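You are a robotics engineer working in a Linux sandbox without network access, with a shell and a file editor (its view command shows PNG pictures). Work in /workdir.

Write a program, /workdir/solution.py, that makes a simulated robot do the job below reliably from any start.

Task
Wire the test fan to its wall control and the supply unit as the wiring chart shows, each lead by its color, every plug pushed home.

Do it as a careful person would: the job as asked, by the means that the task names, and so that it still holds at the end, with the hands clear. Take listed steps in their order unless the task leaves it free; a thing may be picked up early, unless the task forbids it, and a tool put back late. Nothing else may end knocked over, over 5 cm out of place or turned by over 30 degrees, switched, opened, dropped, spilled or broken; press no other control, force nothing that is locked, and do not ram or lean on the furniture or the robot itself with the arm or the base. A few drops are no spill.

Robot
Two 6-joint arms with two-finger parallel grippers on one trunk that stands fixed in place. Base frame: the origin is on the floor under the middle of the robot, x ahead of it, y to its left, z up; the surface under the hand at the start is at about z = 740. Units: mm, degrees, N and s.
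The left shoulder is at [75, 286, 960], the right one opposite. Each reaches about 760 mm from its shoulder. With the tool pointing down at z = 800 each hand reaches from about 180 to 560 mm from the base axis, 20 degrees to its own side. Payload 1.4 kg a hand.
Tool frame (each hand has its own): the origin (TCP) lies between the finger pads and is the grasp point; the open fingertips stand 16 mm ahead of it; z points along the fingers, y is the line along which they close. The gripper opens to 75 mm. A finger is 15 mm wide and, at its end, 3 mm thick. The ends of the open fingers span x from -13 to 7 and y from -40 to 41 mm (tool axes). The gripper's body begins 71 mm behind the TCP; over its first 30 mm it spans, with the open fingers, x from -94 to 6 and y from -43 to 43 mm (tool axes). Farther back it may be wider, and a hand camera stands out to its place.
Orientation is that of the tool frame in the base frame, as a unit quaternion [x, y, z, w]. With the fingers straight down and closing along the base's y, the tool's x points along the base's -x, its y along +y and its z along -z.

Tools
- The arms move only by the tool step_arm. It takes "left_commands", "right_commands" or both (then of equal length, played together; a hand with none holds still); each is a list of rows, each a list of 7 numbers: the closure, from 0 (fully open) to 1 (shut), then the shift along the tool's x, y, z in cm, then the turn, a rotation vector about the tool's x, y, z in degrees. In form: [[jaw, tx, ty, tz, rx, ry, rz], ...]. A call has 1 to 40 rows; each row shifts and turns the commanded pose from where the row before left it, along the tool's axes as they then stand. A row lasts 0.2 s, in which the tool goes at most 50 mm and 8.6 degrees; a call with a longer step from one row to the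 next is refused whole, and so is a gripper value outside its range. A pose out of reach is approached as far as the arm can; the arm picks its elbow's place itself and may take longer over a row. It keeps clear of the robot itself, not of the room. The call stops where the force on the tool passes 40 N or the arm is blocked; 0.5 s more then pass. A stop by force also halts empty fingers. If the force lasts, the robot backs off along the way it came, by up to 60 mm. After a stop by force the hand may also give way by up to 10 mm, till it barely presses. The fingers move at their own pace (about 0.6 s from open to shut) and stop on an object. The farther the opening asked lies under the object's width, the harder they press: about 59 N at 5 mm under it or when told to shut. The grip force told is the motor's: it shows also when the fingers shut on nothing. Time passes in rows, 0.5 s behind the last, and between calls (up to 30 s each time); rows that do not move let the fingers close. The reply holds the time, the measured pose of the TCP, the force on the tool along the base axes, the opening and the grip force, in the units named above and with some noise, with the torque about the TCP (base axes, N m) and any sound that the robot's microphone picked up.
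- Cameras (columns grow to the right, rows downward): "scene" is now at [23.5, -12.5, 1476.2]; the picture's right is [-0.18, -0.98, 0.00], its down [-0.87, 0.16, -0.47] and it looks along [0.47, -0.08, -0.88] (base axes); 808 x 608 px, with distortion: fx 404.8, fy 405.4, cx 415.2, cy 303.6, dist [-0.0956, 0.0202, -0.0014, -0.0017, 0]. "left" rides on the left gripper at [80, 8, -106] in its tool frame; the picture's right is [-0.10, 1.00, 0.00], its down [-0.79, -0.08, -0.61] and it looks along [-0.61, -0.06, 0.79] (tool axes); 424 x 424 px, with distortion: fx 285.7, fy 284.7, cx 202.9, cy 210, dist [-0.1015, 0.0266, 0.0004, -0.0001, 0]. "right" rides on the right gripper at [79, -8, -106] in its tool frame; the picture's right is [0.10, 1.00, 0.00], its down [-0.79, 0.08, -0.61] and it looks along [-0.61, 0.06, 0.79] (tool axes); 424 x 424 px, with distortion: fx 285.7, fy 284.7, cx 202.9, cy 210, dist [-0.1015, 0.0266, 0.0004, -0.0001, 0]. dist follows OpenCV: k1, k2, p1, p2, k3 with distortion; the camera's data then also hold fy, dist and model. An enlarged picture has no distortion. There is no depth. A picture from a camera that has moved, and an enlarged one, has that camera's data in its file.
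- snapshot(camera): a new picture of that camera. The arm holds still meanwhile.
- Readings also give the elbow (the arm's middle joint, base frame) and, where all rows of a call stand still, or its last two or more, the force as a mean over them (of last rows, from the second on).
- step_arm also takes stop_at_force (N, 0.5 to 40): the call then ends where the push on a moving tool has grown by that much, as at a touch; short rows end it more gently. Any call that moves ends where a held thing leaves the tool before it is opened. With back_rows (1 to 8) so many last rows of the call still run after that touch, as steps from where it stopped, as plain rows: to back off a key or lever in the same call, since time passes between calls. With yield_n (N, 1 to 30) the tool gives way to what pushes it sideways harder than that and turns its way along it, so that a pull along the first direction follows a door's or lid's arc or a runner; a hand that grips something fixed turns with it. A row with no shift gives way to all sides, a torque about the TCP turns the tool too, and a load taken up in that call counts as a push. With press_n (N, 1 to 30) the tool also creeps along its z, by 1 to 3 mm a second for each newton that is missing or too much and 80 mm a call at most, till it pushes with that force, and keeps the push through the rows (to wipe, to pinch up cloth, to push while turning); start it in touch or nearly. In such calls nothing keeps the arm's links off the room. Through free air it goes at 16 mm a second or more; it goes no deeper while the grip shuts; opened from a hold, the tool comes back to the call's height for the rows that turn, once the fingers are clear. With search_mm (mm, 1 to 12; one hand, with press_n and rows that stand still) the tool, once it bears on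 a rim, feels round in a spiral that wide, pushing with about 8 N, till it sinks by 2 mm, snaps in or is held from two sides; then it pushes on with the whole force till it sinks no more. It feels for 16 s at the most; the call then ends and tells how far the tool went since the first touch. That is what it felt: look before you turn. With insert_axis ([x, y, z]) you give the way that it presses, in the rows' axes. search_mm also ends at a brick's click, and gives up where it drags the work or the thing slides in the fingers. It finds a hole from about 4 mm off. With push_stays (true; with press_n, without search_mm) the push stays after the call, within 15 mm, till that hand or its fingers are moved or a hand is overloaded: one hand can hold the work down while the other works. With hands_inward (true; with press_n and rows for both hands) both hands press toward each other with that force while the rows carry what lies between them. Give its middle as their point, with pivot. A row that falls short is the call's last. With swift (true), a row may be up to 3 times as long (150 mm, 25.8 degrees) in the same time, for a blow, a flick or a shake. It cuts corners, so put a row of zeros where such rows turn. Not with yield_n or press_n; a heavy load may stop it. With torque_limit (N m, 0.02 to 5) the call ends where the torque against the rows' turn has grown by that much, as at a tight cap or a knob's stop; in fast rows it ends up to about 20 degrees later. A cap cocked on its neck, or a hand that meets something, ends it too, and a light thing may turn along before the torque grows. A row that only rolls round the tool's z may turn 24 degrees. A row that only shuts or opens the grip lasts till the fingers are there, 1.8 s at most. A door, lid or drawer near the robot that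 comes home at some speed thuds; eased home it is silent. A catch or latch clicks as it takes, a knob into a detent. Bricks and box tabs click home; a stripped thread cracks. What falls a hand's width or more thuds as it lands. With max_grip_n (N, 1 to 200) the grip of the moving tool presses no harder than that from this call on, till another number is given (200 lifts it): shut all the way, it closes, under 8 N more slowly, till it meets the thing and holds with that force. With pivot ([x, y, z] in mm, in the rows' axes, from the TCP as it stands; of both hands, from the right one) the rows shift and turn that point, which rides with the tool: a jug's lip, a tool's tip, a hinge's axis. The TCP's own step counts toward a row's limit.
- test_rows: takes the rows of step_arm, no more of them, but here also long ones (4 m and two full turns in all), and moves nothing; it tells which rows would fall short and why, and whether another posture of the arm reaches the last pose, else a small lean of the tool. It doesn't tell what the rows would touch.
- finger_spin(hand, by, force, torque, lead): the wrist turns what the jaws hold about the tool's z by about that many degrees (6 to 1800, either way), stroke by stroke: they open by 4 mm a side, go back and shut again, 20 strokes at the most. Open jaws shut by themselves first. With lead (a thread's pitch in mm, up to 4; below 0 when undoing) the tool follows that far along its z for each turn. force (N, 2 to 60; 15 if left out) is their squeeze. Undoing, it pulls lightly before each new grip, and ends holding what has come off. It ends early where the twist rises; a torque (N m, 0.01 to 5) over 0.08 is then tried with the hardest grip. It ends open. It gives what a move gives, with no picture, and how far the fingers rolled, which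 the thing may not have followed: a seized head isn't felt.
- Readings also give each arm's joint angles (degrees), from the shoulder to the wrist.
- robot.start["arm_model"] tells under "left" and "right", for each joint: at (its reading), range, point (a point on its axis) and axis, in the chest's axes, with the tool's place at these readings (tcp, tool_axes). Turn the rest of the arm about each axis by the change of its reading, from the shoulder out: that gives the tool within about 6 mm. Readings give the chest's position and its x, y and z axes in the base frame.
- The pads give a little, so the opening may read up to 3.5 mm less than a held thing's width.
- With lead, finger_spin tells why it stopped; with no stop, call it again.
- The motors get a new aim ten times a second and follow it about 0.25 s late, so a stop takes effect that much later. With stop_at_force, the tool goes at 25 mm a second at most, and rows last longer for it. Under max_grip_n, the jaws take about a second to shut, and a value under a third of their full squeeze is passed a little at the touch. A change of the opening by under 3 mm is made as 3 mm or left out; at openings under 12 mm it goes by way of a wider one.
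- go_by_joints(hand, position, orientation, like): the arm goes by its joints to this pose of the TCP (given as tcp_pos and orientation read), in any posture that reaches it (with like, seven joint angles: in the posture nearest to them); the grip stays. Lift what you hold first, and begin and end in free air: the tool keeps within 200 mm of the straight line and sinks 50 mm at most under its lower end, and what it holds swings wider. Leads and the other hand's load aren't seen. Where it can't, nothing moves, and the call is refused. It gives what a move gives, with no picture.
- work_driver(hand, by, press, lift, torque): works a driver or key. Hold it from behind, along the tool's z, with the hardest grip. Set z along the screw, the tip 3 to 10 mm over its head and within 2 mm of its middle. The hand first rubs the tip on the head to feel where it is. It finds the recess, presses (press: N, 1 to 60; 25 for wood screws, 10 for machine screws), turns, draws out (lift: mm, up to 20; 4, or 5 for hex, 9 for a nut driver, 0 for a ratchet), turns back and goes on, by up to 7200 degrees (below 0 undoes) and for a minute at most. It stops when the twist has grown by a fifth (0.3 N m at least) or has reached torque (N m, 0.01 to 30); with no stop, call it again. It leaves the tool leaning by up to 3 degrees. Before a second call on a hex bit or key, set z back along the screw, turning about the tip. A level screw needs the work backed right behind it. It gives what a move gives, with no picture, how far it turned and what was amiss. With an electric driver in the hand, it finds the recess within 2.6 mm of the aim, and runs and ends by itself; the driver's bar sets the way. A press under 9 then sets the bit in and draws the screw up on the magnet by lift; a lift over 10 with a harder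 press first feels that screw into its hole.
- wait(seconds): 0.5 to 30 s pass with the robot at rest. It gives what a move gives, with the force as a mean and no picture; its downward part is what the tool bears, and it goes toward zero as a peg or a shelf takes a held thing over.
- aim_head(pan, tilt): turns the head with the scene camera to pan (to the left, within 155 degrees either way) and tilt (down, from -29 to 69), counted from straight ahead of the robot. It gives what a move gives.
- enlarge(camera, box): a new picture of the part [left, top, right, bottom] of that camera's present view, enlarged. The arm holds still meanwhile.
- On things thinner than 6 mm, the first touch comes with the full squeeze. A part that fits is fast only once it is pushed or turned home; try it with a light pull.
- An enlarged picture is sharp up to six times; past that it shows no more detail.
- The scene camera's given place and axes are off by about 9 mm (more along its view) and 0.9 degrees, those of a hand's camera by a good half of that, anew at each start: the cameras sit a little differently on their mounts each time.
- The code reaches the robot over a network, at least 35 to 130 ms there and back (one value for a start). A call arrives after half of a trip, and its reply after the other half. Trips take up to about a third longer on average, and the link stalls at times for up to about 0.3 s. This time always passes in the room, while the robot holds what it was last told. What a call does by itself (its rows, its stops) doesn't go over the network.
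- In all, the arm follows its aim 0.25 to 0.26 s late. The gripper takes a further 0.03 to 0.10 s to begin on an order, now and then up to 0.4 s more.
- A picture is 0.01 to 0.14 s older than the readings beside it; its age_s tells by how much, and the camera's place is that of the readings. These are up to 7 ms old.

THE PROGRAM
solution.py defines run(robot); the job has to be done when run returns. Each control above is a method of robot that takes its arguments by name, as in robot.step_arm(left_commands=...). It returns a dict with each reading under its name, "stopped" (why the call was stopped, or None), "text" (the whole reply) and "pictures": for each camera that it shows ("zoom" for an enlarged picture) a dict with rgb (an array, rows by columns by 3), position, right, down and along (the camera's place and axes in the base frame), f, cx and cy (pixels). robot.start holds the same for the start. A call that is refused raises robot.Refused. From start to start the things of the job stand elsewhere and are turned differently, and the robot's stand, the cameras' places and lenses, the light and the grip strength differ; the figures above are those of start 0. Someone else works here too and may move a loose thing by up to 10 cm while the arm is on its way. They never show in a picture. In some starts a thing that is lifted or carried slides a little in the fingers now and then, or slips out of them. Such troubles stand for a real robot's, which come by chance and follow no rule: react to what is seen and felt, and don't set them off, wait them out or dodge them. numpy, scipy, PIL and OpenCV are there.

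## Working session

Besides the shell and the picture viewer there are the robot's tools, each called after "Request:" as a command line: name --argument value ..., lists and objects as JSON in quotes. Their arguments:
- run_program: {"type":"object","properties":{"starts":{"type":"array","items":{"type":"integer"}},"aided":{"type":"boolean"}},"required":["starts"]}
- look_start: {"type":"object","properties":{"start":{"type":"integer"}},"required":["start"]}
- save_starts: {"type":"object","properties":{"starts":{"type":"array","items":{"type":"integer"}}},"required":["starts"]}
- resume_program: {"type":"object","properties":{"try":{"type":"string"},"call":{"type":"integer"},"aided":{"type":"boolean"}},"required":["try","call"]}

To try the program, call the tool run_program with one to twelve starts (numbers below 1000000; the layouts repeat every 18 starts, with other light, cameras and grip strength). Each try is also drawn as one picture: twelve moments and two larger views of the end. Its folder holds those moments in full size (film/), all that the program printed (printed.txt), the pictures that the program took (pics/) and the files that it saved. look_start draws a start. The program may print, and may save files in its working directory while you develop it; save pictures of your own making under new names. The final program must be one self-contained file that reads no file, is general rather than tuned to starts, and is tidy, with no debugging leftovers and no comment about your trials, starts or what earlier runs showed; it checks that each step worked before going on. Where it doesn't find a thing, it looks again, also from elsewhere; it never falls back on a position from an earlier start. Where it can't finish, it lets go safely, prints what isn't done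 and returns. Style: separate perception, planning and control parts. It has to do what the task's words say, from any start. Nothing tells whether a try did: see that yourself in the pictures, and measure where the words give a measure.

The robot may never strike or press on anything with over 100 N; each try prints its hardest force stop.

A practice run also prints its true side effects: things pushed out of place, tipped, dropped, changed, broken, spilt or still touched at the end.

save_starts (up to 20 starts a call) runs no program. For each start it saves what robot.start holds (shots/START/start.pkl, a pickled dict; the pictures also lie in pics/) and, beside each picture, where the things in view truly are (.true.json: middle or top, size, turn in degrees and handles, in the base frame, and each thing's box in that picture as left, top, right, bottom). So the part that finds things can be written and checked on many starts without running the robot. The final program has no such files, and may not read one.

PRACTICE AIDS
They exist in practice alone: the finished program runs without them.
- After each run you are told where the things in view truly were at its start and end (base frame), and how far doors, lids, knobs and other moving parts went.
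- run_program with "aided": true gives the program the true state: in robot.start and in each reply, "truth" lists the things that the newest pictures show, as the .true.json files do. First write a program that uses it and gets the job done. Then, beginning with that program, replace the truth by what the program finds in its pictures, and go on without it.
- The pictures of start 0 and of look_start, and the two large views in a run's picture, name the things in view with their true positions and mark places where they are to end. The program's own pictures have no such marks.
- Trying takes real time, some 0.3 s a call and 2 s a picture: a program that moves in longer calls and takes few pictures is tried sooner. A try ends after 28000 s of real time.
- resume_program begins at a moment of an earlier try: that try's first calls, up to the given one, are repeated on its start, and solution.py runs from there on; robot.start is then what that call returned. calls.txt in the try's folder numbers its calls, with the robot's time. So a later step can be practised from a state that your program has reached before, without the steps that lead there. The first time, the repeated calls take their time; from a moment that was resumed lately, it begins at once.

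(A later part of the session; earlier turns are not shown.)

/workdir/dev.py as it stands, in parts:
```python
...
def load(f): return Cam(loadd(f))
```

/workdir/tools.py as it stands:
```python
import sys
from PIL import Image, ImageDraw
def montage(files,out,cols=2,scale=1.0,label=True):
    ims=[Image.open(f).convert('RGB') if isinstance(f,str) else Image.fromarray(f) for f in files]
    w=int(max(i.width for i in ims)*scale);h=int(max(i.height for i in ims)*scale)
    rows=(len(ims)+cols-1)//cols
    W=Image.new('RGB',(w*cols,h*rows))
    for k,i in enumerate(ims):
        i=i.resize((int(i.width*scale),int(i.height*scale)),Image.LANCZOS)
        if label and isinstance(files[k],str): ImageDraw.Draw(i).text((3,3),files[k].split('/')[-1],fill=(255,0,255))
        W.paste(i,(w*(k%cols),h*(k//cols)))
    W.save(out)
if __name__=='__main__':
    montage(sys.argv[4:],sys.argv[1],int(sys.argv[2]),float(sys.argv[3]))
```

```bash
cd /workdir; grep -H "RESULT\|Error\|Trouble" runs/012_*/printed.txt | cut -c10-200
```

```text
start10/printed.txt:RESULT red 4 True
start10/printed.txt:RESULT white 7 True
start14/printed.txt:RESULT blue 5 19 the blue plug isn't where it was seen
start14/printed.txt:RESULT red 4 30 the red plug isn't where it was seen
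start14/printed.txt:RESULT white 7 43 the white plug isn't where it was seen
start14/printed.txt:RESULT green 0 116 the left arm didn't get there: stopped in row 2 (left hand): the arm was blocked; the commanded pose is now the measured one
start5/printed.txt:RESULT black 3 15 the black plug isn't where it was seen
start5/printed.txt:RESULT red 4 32 the red plug isn't where it was seen
start5/printed.txt:RESULT green 0 108 the left arm didn't get there: stopped in row 2 (left hand): the arm was blocked; the commanded pose is now the measured one
start7/printed.txt:RESULT black 3 True
start7/printed.txt:RESULT blue 5 True
start7/printed.txt:RESULT red 4 113 the red plug isn't where it was seen
start7/printed.txt:RESULT white 7 126 the white plug isn't where it was seen
start7/printed.txt:RESULT green 9 204 the right arm didn't get there: stopped in row 2 (right hand): the arm was blocked; the commanded pose is now the measured one
start8/printed.txt:RESULT black 3 True
start8/printed.txt:RESULT red 4 112 the red plug isn't where it was seen
start8/printed.txt:RESULT white 7 123 the white plug isn't where it was seen
start8/printed.txt:RESULT green 0 206 the left arm didn't get there: stopped in row 2 (left hand): the arm was blocked; the commanded pose is now the measured one
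```

```bash
cd /workdir; grep -v '^ *$' runs/012_start7/printed.txt | sed 's/  */ /g' | cut -c1-110 | sed -n '3,30p'; echo ...;  grep -v '^ *$' runs/012_start7/printed.txt | sed 's/  */ /g' | cut -c1-110 | tail -14; grep -v '^ *$' runs/012_start5/printed.txt | sed 's/  */ /g' | cut -c1-110 | tail -14
cat > /tmp/t1.py <<'E'
exec(open('dev2.py').read())
ims=[]
for s,calls in((14,(19,30,43)),(5,(15,32)),(7,(113,126)),(8,(112,))):
    d=f'runs/012_start{s}'; L=pickle.load(open(d+'/log.pkl','rb')); fs=[f for f in sorted(glob.glob(d+'/pics/*.png')) if '/000_' not in f]
    for c in calls: ims.append(fs[sum(l[0] in('snapshot','enlarge') for l in L[:c])-1])
montage(ims,'pics/m.png',4,.6)
E
python3 /tmp/t1.py
```

```text
===== black 50.82305099381733 right 3 [ -59.03 -102.02 6. ]
took 21 -1.0263513140299665
held [-0.75 0.23 -0.32] [ 0. 0.4 -0.29]
 27 d -14.6 [-1.2 -0.9] lag 3 ([452, 14, 788], 91)
 29 d -11.0 [-0.2 0.9] lag 2 ([456, 15, 788], 91)
 31 d -8.2 [-0.3 -0.3] lag 2 ([459, 15, 787], 91)
 33 d -4.5 [-0.4 0.6] lag 1 ([462, 15, 787], 91)
 35 d -1.9 [0.7 1.3] lag 1 ([465, 16, 787], 91)
 37 d -0.7 [-0.3 -0.8] lag 2 ([467, 16, 785], 91)
 39 d 1.9 [1.1 0.5] lag 1 ([469, 16, 785], 91)
 41 d 3.1 [-0.4 -0.3] lag 2 ([470, 15, 784], 91)
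held [-0.13 0.29 -0.3 ] [ 0. 0.14 -0.21]
 43 d 6.3 [0.1 0.9] lag 23 ([473, 16, 785], 91)
felt True
 45 d 11.3 [-0.1 2.1] lag 58 ([477, 16, 784], 92)
 47 d 12.9 [-0.1 2.4] lag 87 ([479, 15, 784], 92)
RESULT black 3 True
([483, 16, 785], 91)
===== blue 60.31611881852212 right 5 [-86.52 -73.75 6. ]
took 69 -1.8175987740344226
held [-2.42 0.31 -0.08] [ 0. -0.65 -0.56]
 75 d -14.2 [-1.6 0.9] lag 2 ([453, -67, 790], 90)
 77 d -11.4 [-0.6 0.3] lag 2 ([455, -65, 788], 90)
 79 d -8.4 [ 0.5 -1. ] lag 2 ([458, -64, 786], 90)
 81 d -4.3 [1.1 1.6] lag 1 ([462, -64, 788], 90)
 83 d -3.5 [-0.6 -1. ] lag 2 ([463, -65, 785], 90)
 85 d -1.6 [0.1 0.6] lag 2 ([465, -64, 786], 90)
 87 d 0.1 [-0.3 -0.1] lag 2 ([467, -65, 785], 90)
...
held [-1.95 0.27 0.45] [ 0. -1.92 -0.3 ]
 185 d 3.9 [0.2 0.9] lag 30 ([472, -284, 785], 90)
 187 d 4.1 [0.2 1. ] lag 33 ([472, -284, 785], 90)
 189 d 4.3 [0.3 1.1] lag 33 ([472, -284, 785], 90)
 191 d 4.3 [0.2 1.1] lag 33 ([472, -284, 785], 90)
 193 d 4.4 [0.2 1.1] lag 33 ([472, -284, 785], 90)
 195 d 4.3 [0.2 1.1] lag 33 ([472, -284, 785], 90)
felt True
 197 d 6.3 [0.2 1.6] lag 72 ([474, -285, 785], 91)
 199 d 9.8 [0.2 2.6] lag 98 ([477, -285, 785], 91)
 201 d 10.7 [0.2 2.9] lag 113 ([478, -285, 785], 90)
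 203 d 11.3 [0.2 3.2] lag 125 ([479, -285, 785], 90)
RESULT green 9 204 the right arm didn't get there: stopped in row 2 (right hand): the arm was blocked; the com
([480, -285, 785], 90)
held [-0.46 0.2 -0.25] [ 0. -0.02 0.33]
 89 d 3.9 [0.2 0.6] lag 32 ([524, 235, 784], 92)
 91 d 3.7 [0.2 0.6] lag 33 ([524, 235, 784], 92)
 93 d 3.4 [0.3 0.6] lag 33 ([524, 235, 784], 92)
 95 d 3.4 [0.4 0.7] lag 33 ([524, 235, 784], 92)
 97 d 3.7 [0.3 0.7] lag 33 ([524, 235, 784], 92)
 99 d 3.6 [0.2 0.6] lag 33 ([524, 235, 784], 92)
felt True
 101 d 7.2 [0.3 3.5] lag 71 ([527, 235, 785], 89)
 103 d 8.9 [0.4 4.5] lag 100 ([528, 235, 786], 88)
 105 d 9.0 [0.4 4.5] lag 116 ([529, 235, 786], 87)
 107 d 8.9 [0.4 4.6] lag 128 ([529, 235, 786], 87)
RESULT green 0 108 the left arm didn't get there: stopped in row 2 (left hand): the arm was blocked; the comma
([529, 235, 785], 89)
```

View /workdir/pics/m.png

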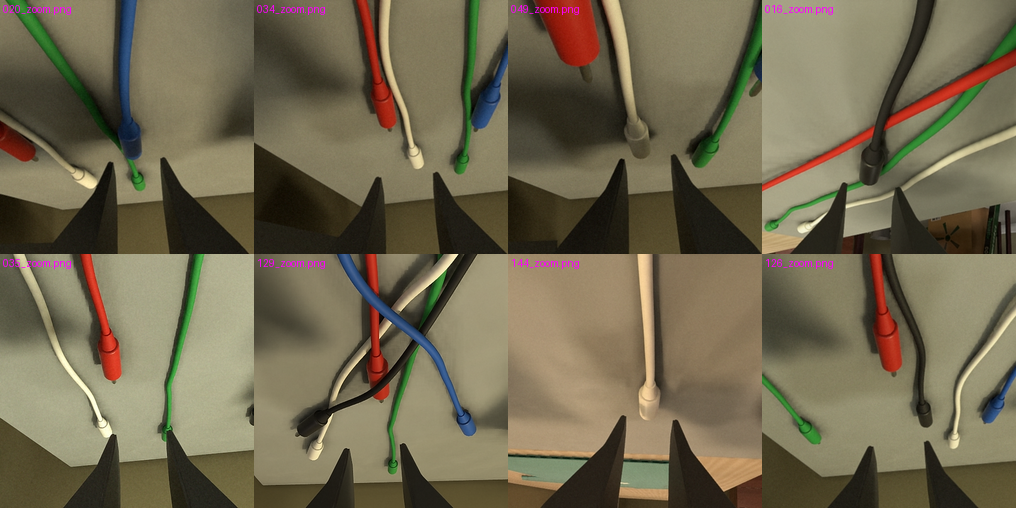

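```bash
cd /workdir && ls && wc -l src/*.py
```

```text
dev.py
dev2.py
exp
pics
runs
shots
solution.py
src
start0
tools.py
   89 src/base.py
   29 src/exp_common.py
  107 src/p1_geometry.py
  190 src/p2_views.py
  258 src/p3_things.py
  120 src/p5_kinematics.py
  105 src/p7_control.py
  146 src/p8_skills.py
 1044 total
```

```bash
cd /workdir && cat src/p1_geometry.py src/p2_views.py
```

```text
"""Wire the test fan, its wall control and the supply unit as the wiring chart shows.

Parts: geometry, perception, planning, control, job. Units are mm, degrees, N and s.
A pose is a 4 x 4 matrix. The frames used besides the robot's base and tool frames:
  bench: origin on the bench top under the leftmost socket, x into the sockets, y left, z up;
  plug:  origin in the middle of the body's front face, x along the pin;
  heel:  the tool's axes, with the origin between the fingertips' rear corners.
"""
from dataclasses import dataclass, field
from itertools import product

import cv2
import numpy as np
from scipy import ndimage, sparse
from scipy.sparse.csgraph import dijkstra
from scipy.spatial import cKDTree
from scipy.spatial.transform import Rotation

# ======================================================================================
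# Geometry
# ======================================================================================

HANDS = ("left", "right")
COLOURS = ("green", "white", "black", "red", "blue")
X, Y, Z = np.eye(3)

BENCH_TOP = 740.0
BENCH_FRONT, BENCH_LEFT, BENCH_RIGHT = -270.0, 200.0, -715.0
SOCKET_HEIGHT, RING_RADIUS = 44.0, 9.0
SOCKETS = np.array([[0, -y, SOCKET_HEIGHT] for y in (0, 40, 80, 170, 210, 250, 350, 390, 430, 470)])
UNIT_HEIGHT, UNIT_DEPTH = 85.0, 60.0
# Centres and half sizes of the supply unit, the wall control, its knobs, the fan, its blades and its hub.
FIXTURES = np.array([[(30, -40, 42.5), (30, 64, 42.5)], [(30, -210, 42.5), (30, 64, 42.5)],
                     [(35, -210, 91), (14, 44, 6)], [(30, -410, 42.5), (30, 88, 42.5)],
                     [(30, -410, 97), (20, 95, 12)], [(30, -410, 106), (30, 30, 21)]])
LABEL_CENTRE, LABEL_SIZE = np.array([30.0, -40.0, UNIT_HEIGHT]), (100.0, 40.0)

PIN_LENGTH, PIN_RADIUS = 14.0, 1.5
BODY_LENGTH, BODY_RADIUS = 28.0, 6.0
SLEEVE_LENGTH, SLEEVE_RADII = 10.0, (4.1, 2.7)
CORD_RADIUS = 2.0

HEEL = np.array([6.0, 0.0, 16.0])
FULL_OPENING = 75.0


def unit(vector):
    vector = np.asarray(vector, float)
    return vector / np.maximum(np.linalg.norm(vector, axis=-1, keepdims=True), 1e-12)


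def length(vector):
    return np.linalg.norm(vector, axis=-1)


def pose_of(position, rotation):
    pose = np.eye(4)
    pose[:3, :3], pose[:3, 3] = rotation, position
    return pose


def shift(vector):
    return pose_of(vector, np.eye(3))


def turn(rotation_vector):
    """A turn about the origin; the vector's length is the angle."""
    return pose_of(0, cv2.Rodrigues(np.radians(np.asarray(rotation_vector, float)))[0])


def turn_of(pose):
    return Rotation.from_matrix(pose[:3, :3]).as_rotvec(degrees=True)


def inverse(pose):
    return pose_of(-pose[:3, :3].T @ pose[:3, 3], pose[:3, :3].T)


def moved(pose, points):
    return np.asarray(points, float) @ pose[:3, :3].T + pose[:3, 3]


def nudge(change, pivot=(0, 0, 0)):
    """A turn by change[3:] about the pivot, followed by a shift by change[:3]."""
    pivot = np.asarray(pivot, float)
    return shift(pivot + change[:3]) @ turn(change[3:]) @ shift(-pivot)


def heading(vector):
    return float(np.degrees(np.arctan2(vector[1], vector[0])))


def wrapped(angle):
    return (angle + 180) % 360 - 180


def level_pose(position, yaw):
    return shift(position) @ turn(Z * yaw)


def straight_path(start, end, step_mm, step_degrees, at_least=1):
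    """Evenly spaced poses after start, up to and including end."""
    way, twist = end[:3, 3] - start[:3, 3], turn_of(inverse(start) @ end)
    count = int(np.ceil(max(at_least, length(way) / step_mm, length(twist) / step_degrees)))
    return [shift(way * k / count) @ start @ turn(twist * k / count) for k in range(1, count + 1)]


# ======================================================================================
# Perception
# ======================================================================================

class View:
    """A picture, its lens and the camera's pose in the frame that the caller works in."""

    def __init__(self, picture, pose=None):
        self.rgb = np.asarray(picture["rgb"])
        self.log = np.log(self.rgb.astype(np.float32) + 12)
        self.size = np.array(self.rgb.shape[1::-1])
        self.focus = np.array([picture["f"], picture.get("fy", picture["f"])], float)
        self.centre = np.array([picture["cx"], picture["cy"]], float)
        self.distortion = np.array(picture.get("dist", np.zeros(5)), float)
        axes = np.column_stack([picture[name] for name in ("right", "down", "along")])
        self.given_pose = pose_of(picture["position"], Rotation.from_matrix(axes).as_matrix())
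        self.pose = self.given_pose if pose is None else pose
        self.local_level = cv2.blur(self.rgb.mean(2, dtype=np.float32), (41, 41)) + 20

    def even(self, sigma):
        """The smoothed picture, divided by its local brightness."""
        return blurred(self.rgb.astype(np.float32), sigma) / self.local_level[..., None]

    def project(self, points):
        local = (np.asarray(points, float) - self.pose[:3, 3]) @ self.pose[:3, :3]
        depth = np.maximum(local[..., 2], 1.0)
        x, y = np.clip(local[..., 0] / depth, -3, 3), np.clip(local[..., 1] / depth, -3, 3)
        k1, k2, p1, p2, k3 = self.distortion
        r2 = x * x + y * y
        gain = 1 + r2 * (k1 + r2 * (k2 + r2 * k3))
        bent = [x * gain + 2 * p1 * x * y + p2 * (r2 + 2 * x * x),
                y * gain + p1 * (r2 + 2 * y * y) + 2 * p2 * x * y]
        return np.stack(bent, -1) * self.focus + self.centre

    def rays(self, pixels):
        flat = ((np.asarray(pixels, float) - self.centre) / self.focus).reshape(-1, 1, 2)
        flat = cv2.undistortPoints(flat, np.eye(3), self.distortion).reshape(-1, 2)
        return unit(np.column_stack([flat, np.ones(len(flat))]) @ self.pose[:3, :3].T)

    def at_height(self, pixels, height):
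        rays = self.rays(pixels)
        return self.pose[:3, 3] + rays * (height - self.pose[2, 3]) / np.minimum(rays[:, 2:], -0.05)

    def pixels_per_mm(self, point):
        return self.focus[0] / max(moved(inverse(self.pose), point)[2], 1.0)

    def contains(self, pixels, margin=3):
        return np.all((pixels >= margin) & (pixels <= self.size - 1 - margin), axis=-1)

    def beside(self, solids):
        """A mask that is 0 on the convex solids, each given by its corners, and 1 elsewhere."""
        free = np.ones(self.rgb.shape[:2], np.float32)
        for solid in solids:
            cv2.fillConvexPoly(free, cv2.convexHull(np.rint(self.project(solid)).astype(np.int32)), 0)
        return free

    def box_around(self, points):
        """The box to enlarge for these points: the picture's shape, six times at the most."""
        pixels = self.project(points)
        low, high = pixels.min(0), pixels.max(0)
        half = np.clip(np.max((high - low) / self.size), 1 / 6, 1) * self.size / 2
        middle = np.clip((low + high) / 2, half, self.size - half)
        return [int(round(v)) for v in (*(middle - half), *(middle + half))]


def blurred(image, sigma):
    return cv2.GaussianBlur(image, (0, 0), sigma)


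def sampled(image, pixels):
    """The image's values at sub-pixel places, given as an array of any shape."""
    flat = np.asarray(pixels, np.float32).reshape(-1, 2)
    padded = np.resize(flat, (len(flat) // 256 + 1, 256, 2))
    values = cv2.remap(image, padded, None, cv2.INTER_LINEAR, borderMode=cv2.BORDER_REPLICATE)
    return values.reshape((-1,) + image.shape[2:])[:len(flat)].reshape(np.shape(pixels)[:-1] + image.shape[2:])


def grid(*axes):
    """All combinations of the axes' values; the last dimension holds the coordinates."""
    return np.stack(np.meshgrid(*axes, indexing="ij"), -1).astype(float)


def box_corners(centre, half):
    return np.asarray(centre) + grid(*[(-1, 1)] * 3).reshape(-1, 3) * half


@dataclass
class Fit:
    """The result of fit_outline; found tells for each point whether an edge lies on it."""
    values: np.ndarray
    spread: np.ndarray
    used: np.ndarray
    found: np.ndarray

    @property
    def support(self):
        return self.found.sum() / max(self.used.sum(), 1)


def fit_outline(image, outline, values, prior, spread, reaches, faint):
    """Move a model's outline onto the image's edges by robust least squares.

    outline(values) gives the pixels, their outward normals and which of them to use. An image
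    of one channel must rise outward at the edges; in a colour image any change counts.
    """
    values, spread = np.array(values, float), np.asarray(spread, float)
    for reach in reaches:
        pixels, normals, used = outline(values)
        steps = np.arange(-reach - 1, reach + 1.01, 0.25)
        profile = sampled(image, pixels[:, None] + steps[:, None] * normals[:, None])
        slope, steps = (profile[:, 8:] - profile[:, :-8]) / 2, steps[4:-4]
        slope = length(slope) / np.sqrt(3) if slope.ndim == 3 else slope
        is_peak = np.zeros(slope.shape, bool)
        is_peak[:, 1:-1] = (slope[:, 1:-1] >= slope[:, :-2]) & (slope[:, 1:-1] > slope[:, 2:])
        merit = np.sqrt(np.maximum(slope, 0)) * is_peak * np.exp(-0.5 * (steps / reach) ** 2)
        best = merit.argmax(1)
        strength = (slope * is_peak)[np.arange(len(best)), best]
        trust = used * np.clip(strength / faint - 0.5, 0, 1)
        slopes = np.column_stack([np.sum((outline(values + step)[0] - pixels) * normals, 1) / 0.01
                                  for step in np.eye(len(values)) * 0.01])
        change, tolerance = np.zeros(len(values)), 0.25 * reach
        for _ in range(5):
            miss = steps[best] - slopes @ change
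            weight = trust / (tolerance ** 2 + miss ** 2) ** 2 * tolerance ** 2
            information = slopes.T @ (slopes * weight[:, None]) + np.diag(spread ** -2.0)
            change = np.linalg.solve(information, slopes.T @ (weight * steps[best]) + (prior - values) / spread ** 2)
        values += change
    found = (trust > 0.5) & (np.abs(miss) < 2 * tolerance)
    return Fit(values, np.sqrt(np.diag(np.linalg.inv(information))), used, found)


def image_normals(view, points, tangents, outward):
    """The pixels of points on a curve, and the curve's normals there in the picture."""
    pixels = view.project(points)
    along = unit(view.project(points + 0.05 * tangents) - pixels)
    normals = along[:, ::-1] * (1, -1)
    side = np.sum((view.project(points + 0.05 * outward) - pixels) * normals, 1)
    return pixels, normals * np.where(side < 0, -1, 1)[:, None]


# ---------------------------------------- sockets -------------------------------------

RING_WAYS = np.array([[0, np.cos(a), np.sin(a)] for a in np.radians(np.arange(0, 360, 10))])


def search_rings(view, sockets, free, reach, changes):
    """The change of the bench's pose under which most ring edges show, by a coarse search."""
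    pivot = SOCKETS[sockets].mean(0)
    ys = np.arange(SOCKETS[sockets, 1].min() - reach - 12, SOCKETS[sockets, 1].max() + reach + 13)
    zs = SOCKET_HEIGHT + np.arange(-reach - 12, reach + 13)
    face = grid([0], ys, zs)[0]
    grey = blurred(view.log.mean(2), max(0.6, 0.4 * view.pixels_per_mm(pivot)))
    offsets = grid(np.arange(-12, 13), np.arange(-12, 13))
    ring = unit(offsets) * np.exp(-0.5 * (length(offsets) - RING_RADIUS) ** 2)[..., None]
    ring = (ring / length(ring).sum()).astype(np.float32)
    best_score, best_change = -np.inf, None
    for change in changes:
        pixels = view.project(moved(nudge(change, pivot), face))
        slope = np.stack(np.gradient(blurred(sampled(grey, pixels), 0.7)), -1)
        slope *= (view.contains(pixels) * sampled(free, pixels) / (length(slope) + 0.025))[..., None]
        response = sum(cv2.filter2D(slope[..., k], -1, ring[..., k]) for k in range(2))
        response = blurred(cv2.dilate(np.maximum(response, 0) ** 2, np.ones((3, 3))), 1.0)
        starts = np.rint(SOCKETS[sockets, 1] - ys[0] - reach).astype(int)
        total = sum(response[k:k + 2 * reach + 1, 12:-12] for k in starts)
        if total.max() > best_score:
            found = np.array([reach, *np.unravel_index(total.argmax(), total.shape)]) - reach
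            best_score = total.max()
            best_change = change + np.r_[turn(change[3:])[:3, :3] @ found, 0, 0, 0]
    return best_change


def fit_rings(view, sockets, free, change, spread):
    """Refine a change of the bench's pose, about the sockets' middle, on the rings' edges."""
    pivot = SOCKETS[sockets].mean(0)
    outward = np.tile(RING_WAYS, (len(sockets), 1))
    rims = np.repeat(SOCKETS[sockets], len(RING_WAYS), 0) + RING_RADIUS * outward
    scale = view.pixels_per_mm(pivot)

    def outline(values):
        pose = nudge(values[:6], pivot)
        ways = outward @ pose[:3, :3].T
        points = moved(pose, rims) + values[6] * ways
        pixels, normals = image_normals(view, points, np.cross(pose[:3, 0], ways), ways)
        return pixels, normals, view.contains(pixels) & (sampled(free, pixels) > 0.99)

    reaches = [max(2.0, mm * scale) for mm in (3.5, 2.5, 1.8, 1.2, 0.8, 0.6, 0.6)]
    grey = blurred(view.log.mean(2), max(0.7, 0.3 * scale))
    return fit_outline(grey, outline, np.r_[change, 0], 0, np.r_[spread, 0.1], reaches, 0.02)
```

```bash
cd /workdir && cat src/p3_things.py
```

```text
def fitted_bench(sockets, fit):
    """The pose that turns coordinates of the assumed bench frame into those of the real one."""
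    return inverse(nudge(fit.values[:6], SOCKETS[sockets].mean(0)))


def rings_seen(fit):
    """For each socket of a ring fit, the share of its rim that was found."""
    return fit.found.reshape(-1, len(RING_WAYS)).mean(1)


def sockets_near(socket, count):
    return sorted(np.argsort(length(SOCKETS - SOCKETS[socket]), kind="stable")[:count])


def find_sockets(view, free, reach):
    """From a whole picture of a hand camera, the correction of its pose; None if unsure."""
    sockets = np.flatnonzero(view.contains(view.project(SOCKETS), -25))
    if len(sockets) < 2:
        return None
    changes = grid(np.linspace(-0.5, 0.5, 7) * reach, [0], [0], np.linspace(-0.15, 0.15, 7) * reach, [0],
                   np.linspace(-0.1, 0.1, 3) * reach).reshape(-1, 6)
    spread = np.repeat((0.5, 0.15), 3) * reach
    fit = fit_rings(view, sockets, free, search_rings(view, sockets, free, reach, changes), spread)
    return fitted_bench(sockets, fit) if np.sum(rings_seen(fit) > 0.4) >= 2 and fit.support > 0.5 else None


def track_sockets(view, free, sockets):
    """The small correction of a hand camera's pose that these sockets' rings ask for; None if unsure."""
    fit = fit_rings(view, sockets, free, np.zeros(6), [1.0, 2, 2, 0.5, 0.3, 0.3])
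    return fitted_bench(sockets, fit) if rings_seen(fit).sum() > 0.7 and fit.support > 0.5 else None


def guess_benches(view, count=3):
    """Likely poses of the bench in the base frame, from the supply unit's yellow label."""
    cell = 4.0
    places = grid(np.arange(0, 1100, cell), np.arange(-800, 800, cell), [BENCH_TOP + UNIT_HEIGHT])[:, :, 0]
    pixels = view.project(places)
    red, green, blue = np.moveaxis(sampled(blurred(view.log, 1.0), pixels), -1, 0)
    yellow = np.minimum(red, green) - blue
    offsets = grid(np.arange(-18, 19), np.arange(-18, 19), [0])[:, :, 0] * cell
    yaws, scores = np.arange(-90, 90, 3), []
    for yaw in yaws:
        deep, wide, _ = np.moveaxis(moved(turn(-Z * yaw), offsets), -1, 0)
        in_deep, in_wide = np.abs(deep) < LABEL_SIZE[1] / 2, np.abs(wide) < LABEL_SIZE[0] / 2
        parts = [in_deep & in_wide]
        parts += [in_wide & (np.abs(side * deep - LABEL_SIZE[1] / 2 - 6) < 5) for side in (1, -1)]
        parts += [in_deep & (np.abs(side * wide - LABEL_SIZE[0] / 2 - 7) < 6) for side in (1, -1)]
        inside, *rims = [cv2.filter2D(yellow, -1, np.float32(part / part.sum())) for part in parts]
        scores.append(inside - (np.max(rims, 0) + np.mean(rims, 0)) / 2)
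    best, guesses = np.max(scores, 0) * view.contains(pixels), []
    for _ in range(count):
        at = np.unravel_index(best.argmax(), best.shape)
        yaw = yaws[np.argmax([score[at] for score in scores])]
        yaw += 180 * (abs(wrapped(yaw - heading(places[at]))) > 90)
        guesses.append(level_pose(places[at], yaw) @ shift(-LABEL_CENTRE))
        best[length(places - places[at]) < 80] = 0
    return guesses


# ---------------------------------------- fingers -------------------------------------

# Cross-sections of a finger in the heel frame: z, how far it reaches along -x, its thickness.
FINGER_SECTIONS = np.array([(0, 10.5, 2.9), (-13, 28, 5.1), (-27.5, 40, 7.55), (-45, 62, 14.8),
                            (-67, 75, 24), (-85, 75, 27)])


def fit_camera_mount(view, opening):
    """The hand camera's pose in the heel frame, from the fingers' outline; None if unsure."""
    nominal = view.pose
    corners = np.array([(0, 0.3, 0)] + [(0, thick, z) for z, _, thick in FINGER_SECTIONS[[0, 2, 4]]])
    shares = (np.linspace(0.3, 0.7, 8), np.linspace(0.1, 0.9, 16), np.linspace(0.08, 0.9, 24))
    points = np.concatenate([a + np.outer(s, b - a) for a, b, s in zip(corners, corners[1:], shares)])
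    tangents = np.repeat(unit(np.diff(corners, axis=0)), [len(s) for s in shares], 0)
    points, tangents, outward = (np.concatenate([a, a * (1, -1, 1)])
                                 for a in (points + Y * opening / 2, tangents, np.cross(X, tangents)))
    grey = blurred(view.log.mean(2), 1.0)
    offsets = grid(np.arange(-15, 16), np.arange(-15, 16), np.arange(-20, 21, 2)).reshape(-1, 3) @ nominal[:3, :3].T
    pixels = view.project(points[::2] - offsets[:, None])
    across = image_normals(view, points, tangents, outward)[1][::2] * 1.2 * view.pixels_per_mm(np.zeros(3))
    contrast = np.clip(sampled(grey, pixels + across) - sampled(grey, pixels - across), -0.3, 0.5)
    start = offsets[np.argmax((contrast * view.contains(pixels)).sum(1))]

    def outline(values):
        view.pose = nudge(values) @ nominal
        pixels, normals = image_normals(view, points, tangents, outward)
        return pixels, normals, view.contains(pixels)

    fit = fit_outline(view.even(1.0).mean(2), outline, np.r_[start, 0, 0, 0], 0,
                      [8, 8, 8, 0.5, 0.5, 0.8], [6, 4, 3, 2, 2], 0.03)
    return nudge(fit.values) @ nominal if fit.support > 0.7 else None


def beside_fingers(view, heel, opening, margin=0.7):
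    """A mask of a hand camera's picture that is 0 on the gripper and 1 elsewhere."""
    solids = [box_corners((-45, 0, -92), (45, 45, 10))]
    for side, pair in product((1, -1), zip(FINGER_SECTIONS, FINGER_SECTIONS[1:])):
        solids.append([(x, side * (opening / 2 + y), z + margin) for z, reach, thick in pair
                       for x in (0, -reach) for y in (-margin, thick + margin)])
    return view.beside(moved(heel, solid) for solid in solids)


# ---------------------------------------- plugs and cords -----------------------------

HUES = {"red": unit([2, -1, -1]), "green": unit([-1.3, 1.8, -0.5]), "blue": unit([-1, -0.15, 1.15])}


def ramp(values, low, high):
    return np.clip((values - low) / (high - low), 0, 1).astype(np.float32)


def bare_bench(view):
    """A mask that is 1 where the view shows the bench top, clear of the units."""
    columns, rows = (np.arange(2, size, 4) for size in view.size)
    x, y, _ = view.at_height(grid(columns, rows), 0).T
    inside = (x > BENCH_FRONT + 4) & (x < UNIT_DEPTH + 40) & (y > BENCH_RIGHT + 4) & (y < BENCH_LEFT - 4)
    inside = cv2.resize(np.float32(inside).reshape(len(columns), -1).T, tuple(view.size))
    return inside * view.beside(box_corners(centre, half + 1.5) for centre, half in FIXTURES)


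def tints(rgb, on_bench, pixels_per_mm):
    """For each lead's colour, how much each pixel looks like it, judged against the grey bench."""
    smooth = blurred(rgb.astype(np.float32), max(0.6, 0.35 * pixels_per_mm))
    grey = np.where(on_bench, smooth.mean(2), np.median(smooth.mean(2)[on_bench]))
    ground = cv2.medianBlur(grey.astype(np.uint8), min(int(22 * pixels_per_mm), 120) * 2 + 1)
    light = np.log((smooth.mean(2) + 12) / (ground + 12.0))
    chroma = np.log(smooth + 12)
    chroma -= chroma.mean(2, keepdims=True)
    chroma -= np.median(chroma[on_bench], 0)
    strength = length(chroma) + 1e-6
    result = {colour: ramp(strength, 0.17, 0.38) * ramp(chroma @ hue / strength, 0.7, 0.88)
              for colour, hue in HUES.items()}
    plain = ramp(strength, 0.34, 0.2)
    result["white"] = plain * ramp(light, 0.04, 0.15)
    result["black"] = plain * ramp(light, -0.3, -0.6)
    return result


def plug_scores(view, tint, middles, yaws):
    """How well level plugs with these body middles and headings cover the tinted pixels."""
    axes = np.stack([np.cos(np.radians(yaws)), np.sin(np.radians(yaws)), np.zeros(len(yaws))], -1)
    sight = unit(middles - view.pose[:3, 3])
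    across = np.cross(axes, sight)
    overhang = np.abs(np.sum(axes * sight, 1)) / length(across) * BODY_RADIUS

    def mean(alongs, acrosses, beyond=0.0):
        along, aside = grid(alongs, acrosses).reshape(-1, 2).T
        points = (middles[:, None] + (along + beyond * overhang[:, None])[..., None] * axes[:, None]
                  + aside[:, None] * unit(across)[:, None])
        return sampled(tint, view.project(points)).mean(1)

    half = BODY_LENGTH / 2
    body = mean(np.linspace(2 - half, half - 2, 5), (-4.3, 0, 4.3))
    sleeve = mean((-half - 4, -half - 8, -half - 13, -half - 18), (-0.8, 0.8))
    beside = mean(np.linspace(-half - 10, half, 5), (-8, 8))
    ahead = mean((half + 2, half + 5), (-4, 4), beyond=0.8)
    return 0.7 * body + 0.3 * sleeve - 0.45 * beside - 0.3 * ahead


def search_plug(view, tint, middle, reach, step, yaws):
    """The best level plug with its body's middle within reach of a place: (score, pose)."""
    span = np.arange(-reach, reach + 0.1, step)
    tries = grid(span, span, [0], yaws).reshape(-1, 4)
    scores = plug_scores(view, tint, middle + tries[:, :3], tries[:, 3])
    best = tries[scores.argmax()]
    return scores.max(), level_pose(middle + best[:3], best[3]) @ shift(X * BODY_LENGTH / 2)


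def body_middle(plug):
    return moved(plug, -X * BODY_LENGTH / 2)


PLUG_FLANKS = np.array([(x, BODY_RADIUS) for x in np.linspace(1.5 - BODY_LENGTH, -1.5, 12)]
                       + [(-BODY_LENGTH - SLEEVE_LENGTH * s, np.interp(s, (0, 1), SLEEVE_RADII))
                          for s in (0.35, 0.6, 0.85)]
                       + [(x, PIN_RADIUS) for x in (3, 6, 9, 11.5)])
PLUG_PIVOT = -X * BODY_LENGTH * 0.75
PLUG_RIM = np.radians(np.arange(-175, 180, 10))
FRONT_RIM = slice(2 * len(PLUG_FLANKS), 2 * len(PLUG_FLANKS) + len(PLUG_RIM))


def plug_outline(view, plug):
    """The flanks, the front rim and the rear rim of a plug: pixels, normals, whether they show."""
    eye = moved(inverse(plug), view.pose[:3, 3])
    near, distance = unit(eye * (0, 1, 1)), max(length(eye[1:]), 2 * BODY_RADIUS)
    xs = np.r_[np.tile(PLUG_FLANKS[:, 0], 2), np.repeat((0, -BODY_LENGTH), len(PLUG_RIM))]
    radii = np.r_[np.tile(PLUG_FLANKS[:, 1], 2), np.full(2 * len(PLUG_RIM), BODY_RADIUS)]
    grazing = np.arccos(PLUG_FLANKS[:, 1] / distance)
    angles = np.r_[grazing, -grazing, PLUG_RIM, PLUG_RIM]
    ways = np.outer(np.cos(angles), near) + np.outer(np.sin(angles), np.cross(X, near))
    points = np.outer(xs, X) + radii[:, None] * ways
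    on_rim = np.arange(len(xs)) >= FRONT_RIM.start
    end_in_view = np.where(xs == 0, eye[0] > 0, eye[0] < -BODY_LENGTH)
    rim_shows = (np.cos(angles) > BODY_RADIUS / distance) | (end_in_view & (np.abs(np.sin(angles)) > 0.65))
    to_body = (np.clip(xs, -BODY_LENGTH, 0) - xs) / (eye[0] - xs + 1e-9)
    behind_body = (to_body > 0) & (length((points + to_body[:, None] * (eye - points))[:, 1:]) < BODY_RADIUS + 0.5)
    tangents = np.where(on_rim[:, None], np.cross(X, ways), X)
    pixels, normals = image_normals(view, moved(plug, points), tangents @ plug[:3, :3].T, ways @ plug[:3, :3].T)
    return pixels, normals, np.where(on_rim, rim_shows, ~behind_body) & view.contains(pixels)


def changed_plug(plug, change):
    """A plug's pose after a change of its x, y, z, pitch and yaw."""
    return plug @ nudge(np.r_[change[:3], 0, change[3:]], PLUG_PIVOT)


def fit_plug(view, plug, spread, free=None, start=np.zeros(5), reaches=(2.0, 1.4, 1.0, 0.7, 0.6)):
    """Refine a plug's pose on its outline; spread is that of x, y, z, pitch and yaw in its frame."""
    scale = view.pixels_per_mm(plug[:3, 3])

    def outline(values):
        pixels, normals, shows = plug_outline(view, changed_plug(plug, values))
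        return pixels, normals, shows if free is None else shows & (sampled(free, pixels) > 0.99)

    fit = fit_outline(view.even(max(0.7, 0.18 * scale)), outline, start, 0, spread,
                      [max(2.0, mm * scale) for mm in reaches], 0.015)
    return changed_plug(plug, fit.values), fit


def plug_solid(plug, margin=0.5):
    """Points whose hull covers a plug's body and sleeve."""
    rings = ((0, BODY_RADIUS), (-BODY_LENGTH, BODY_RADIUS), (-BODY_LENGTH - SLEEVE_LENGTH, SLEEVE_RADII[1]))
    return moved(plug, np.concatenate([X * x + RING_WAYS * (radius + margin) for x, radius in rings]))


def sight_plug(view, free, colour, expected, reach, swing):
    """A lying plug near its expected pose, as a hand camera sees it; None if it isn't there."""
    middle = body_middle(expected)
    tint = tints(view.rgb, (free * bare_bench(view)) > 0.5, view.pixels_per_mm(middle))[colour] * free
    yaws = heading(expected[:3, 0]) + np.arange(-swing, swing + 1, 6)
    score, plug = search_plug(view, tint, middle, reach, 2.0, yaws)
    plug, fit = fit_plug(view, plug, [4, 3, 0.6, 0.5, 5], free)
    return level_pose(plug[:3, 3], heading(plug[:3, 0])) if score > 0.4 and fit.support > 0.45 else None


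def fit_plug_in_hand(view, free, nominal, sideways):
    """The plug between the fingers, up to so far sideways of its nominal pose; None if unsure.

    The camera looks almost along the plug, so the plug's distance is judged mostly from its
    height over the fingertips, which both had on the bench.
    """
    pixels, normals, shows = plug_outline(view, nominal)
    slopes = np.array([plug_outline(view, changed_plug(nominal, change))[0] - pixels for change in np.eye(5)])
    shows[:FRONT_RIM.start] &= sideways > 1
    tries = grid(np.arange(-12, 12.1, 0.6), np.arange(-sideways, sideways + 0.1, 0.4), [0],
                 np.arange(-9, 9.1, 0.6), [0]).reshape(-1, 5)
    places = (pixels[shows] + np.tensordot(tries, slopes[:, shows], 1)).astype(np.float32)
    image = blurred(view.log, 1.2)
    image += 1.5 * (image - image.mean(2, keepdims=True))
    across, along = (length(sampled(image, places + way) - sampled(image, places - way))
                     for way in (2.5 * normals[shows], 2.5 * normals[shows, ::-1] * (1, -1)))
    scores = np.sum(((across - along) / (across + along + 0.1) - 0.15) * sampled(free, places), 1)
    start = tries[np.argmax(scores - 0.5 * (tries[:, 0] / 5) ** 2 - 0.5 * (tries[:, 3] / 3) ** 2)]
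    plug, fit = fit_plug(view, nominal, [6, sideways, 0.5, 6, 1 + sideways], free, start, (0.8, 0.6, 0.4, 0.4))
    eye, middle = moved(inverse(nominal), [view.pose[:3, 3], moved(plug, PLUG_PIVOT)])
    slide = 0.8 * (eye - middle) * (-0.3 - middle[2]) / (eye[2] - middle[2])
    return shift(nominal[:3, :3] @ slide) @ plug if fit.support > 0.4 else None
```

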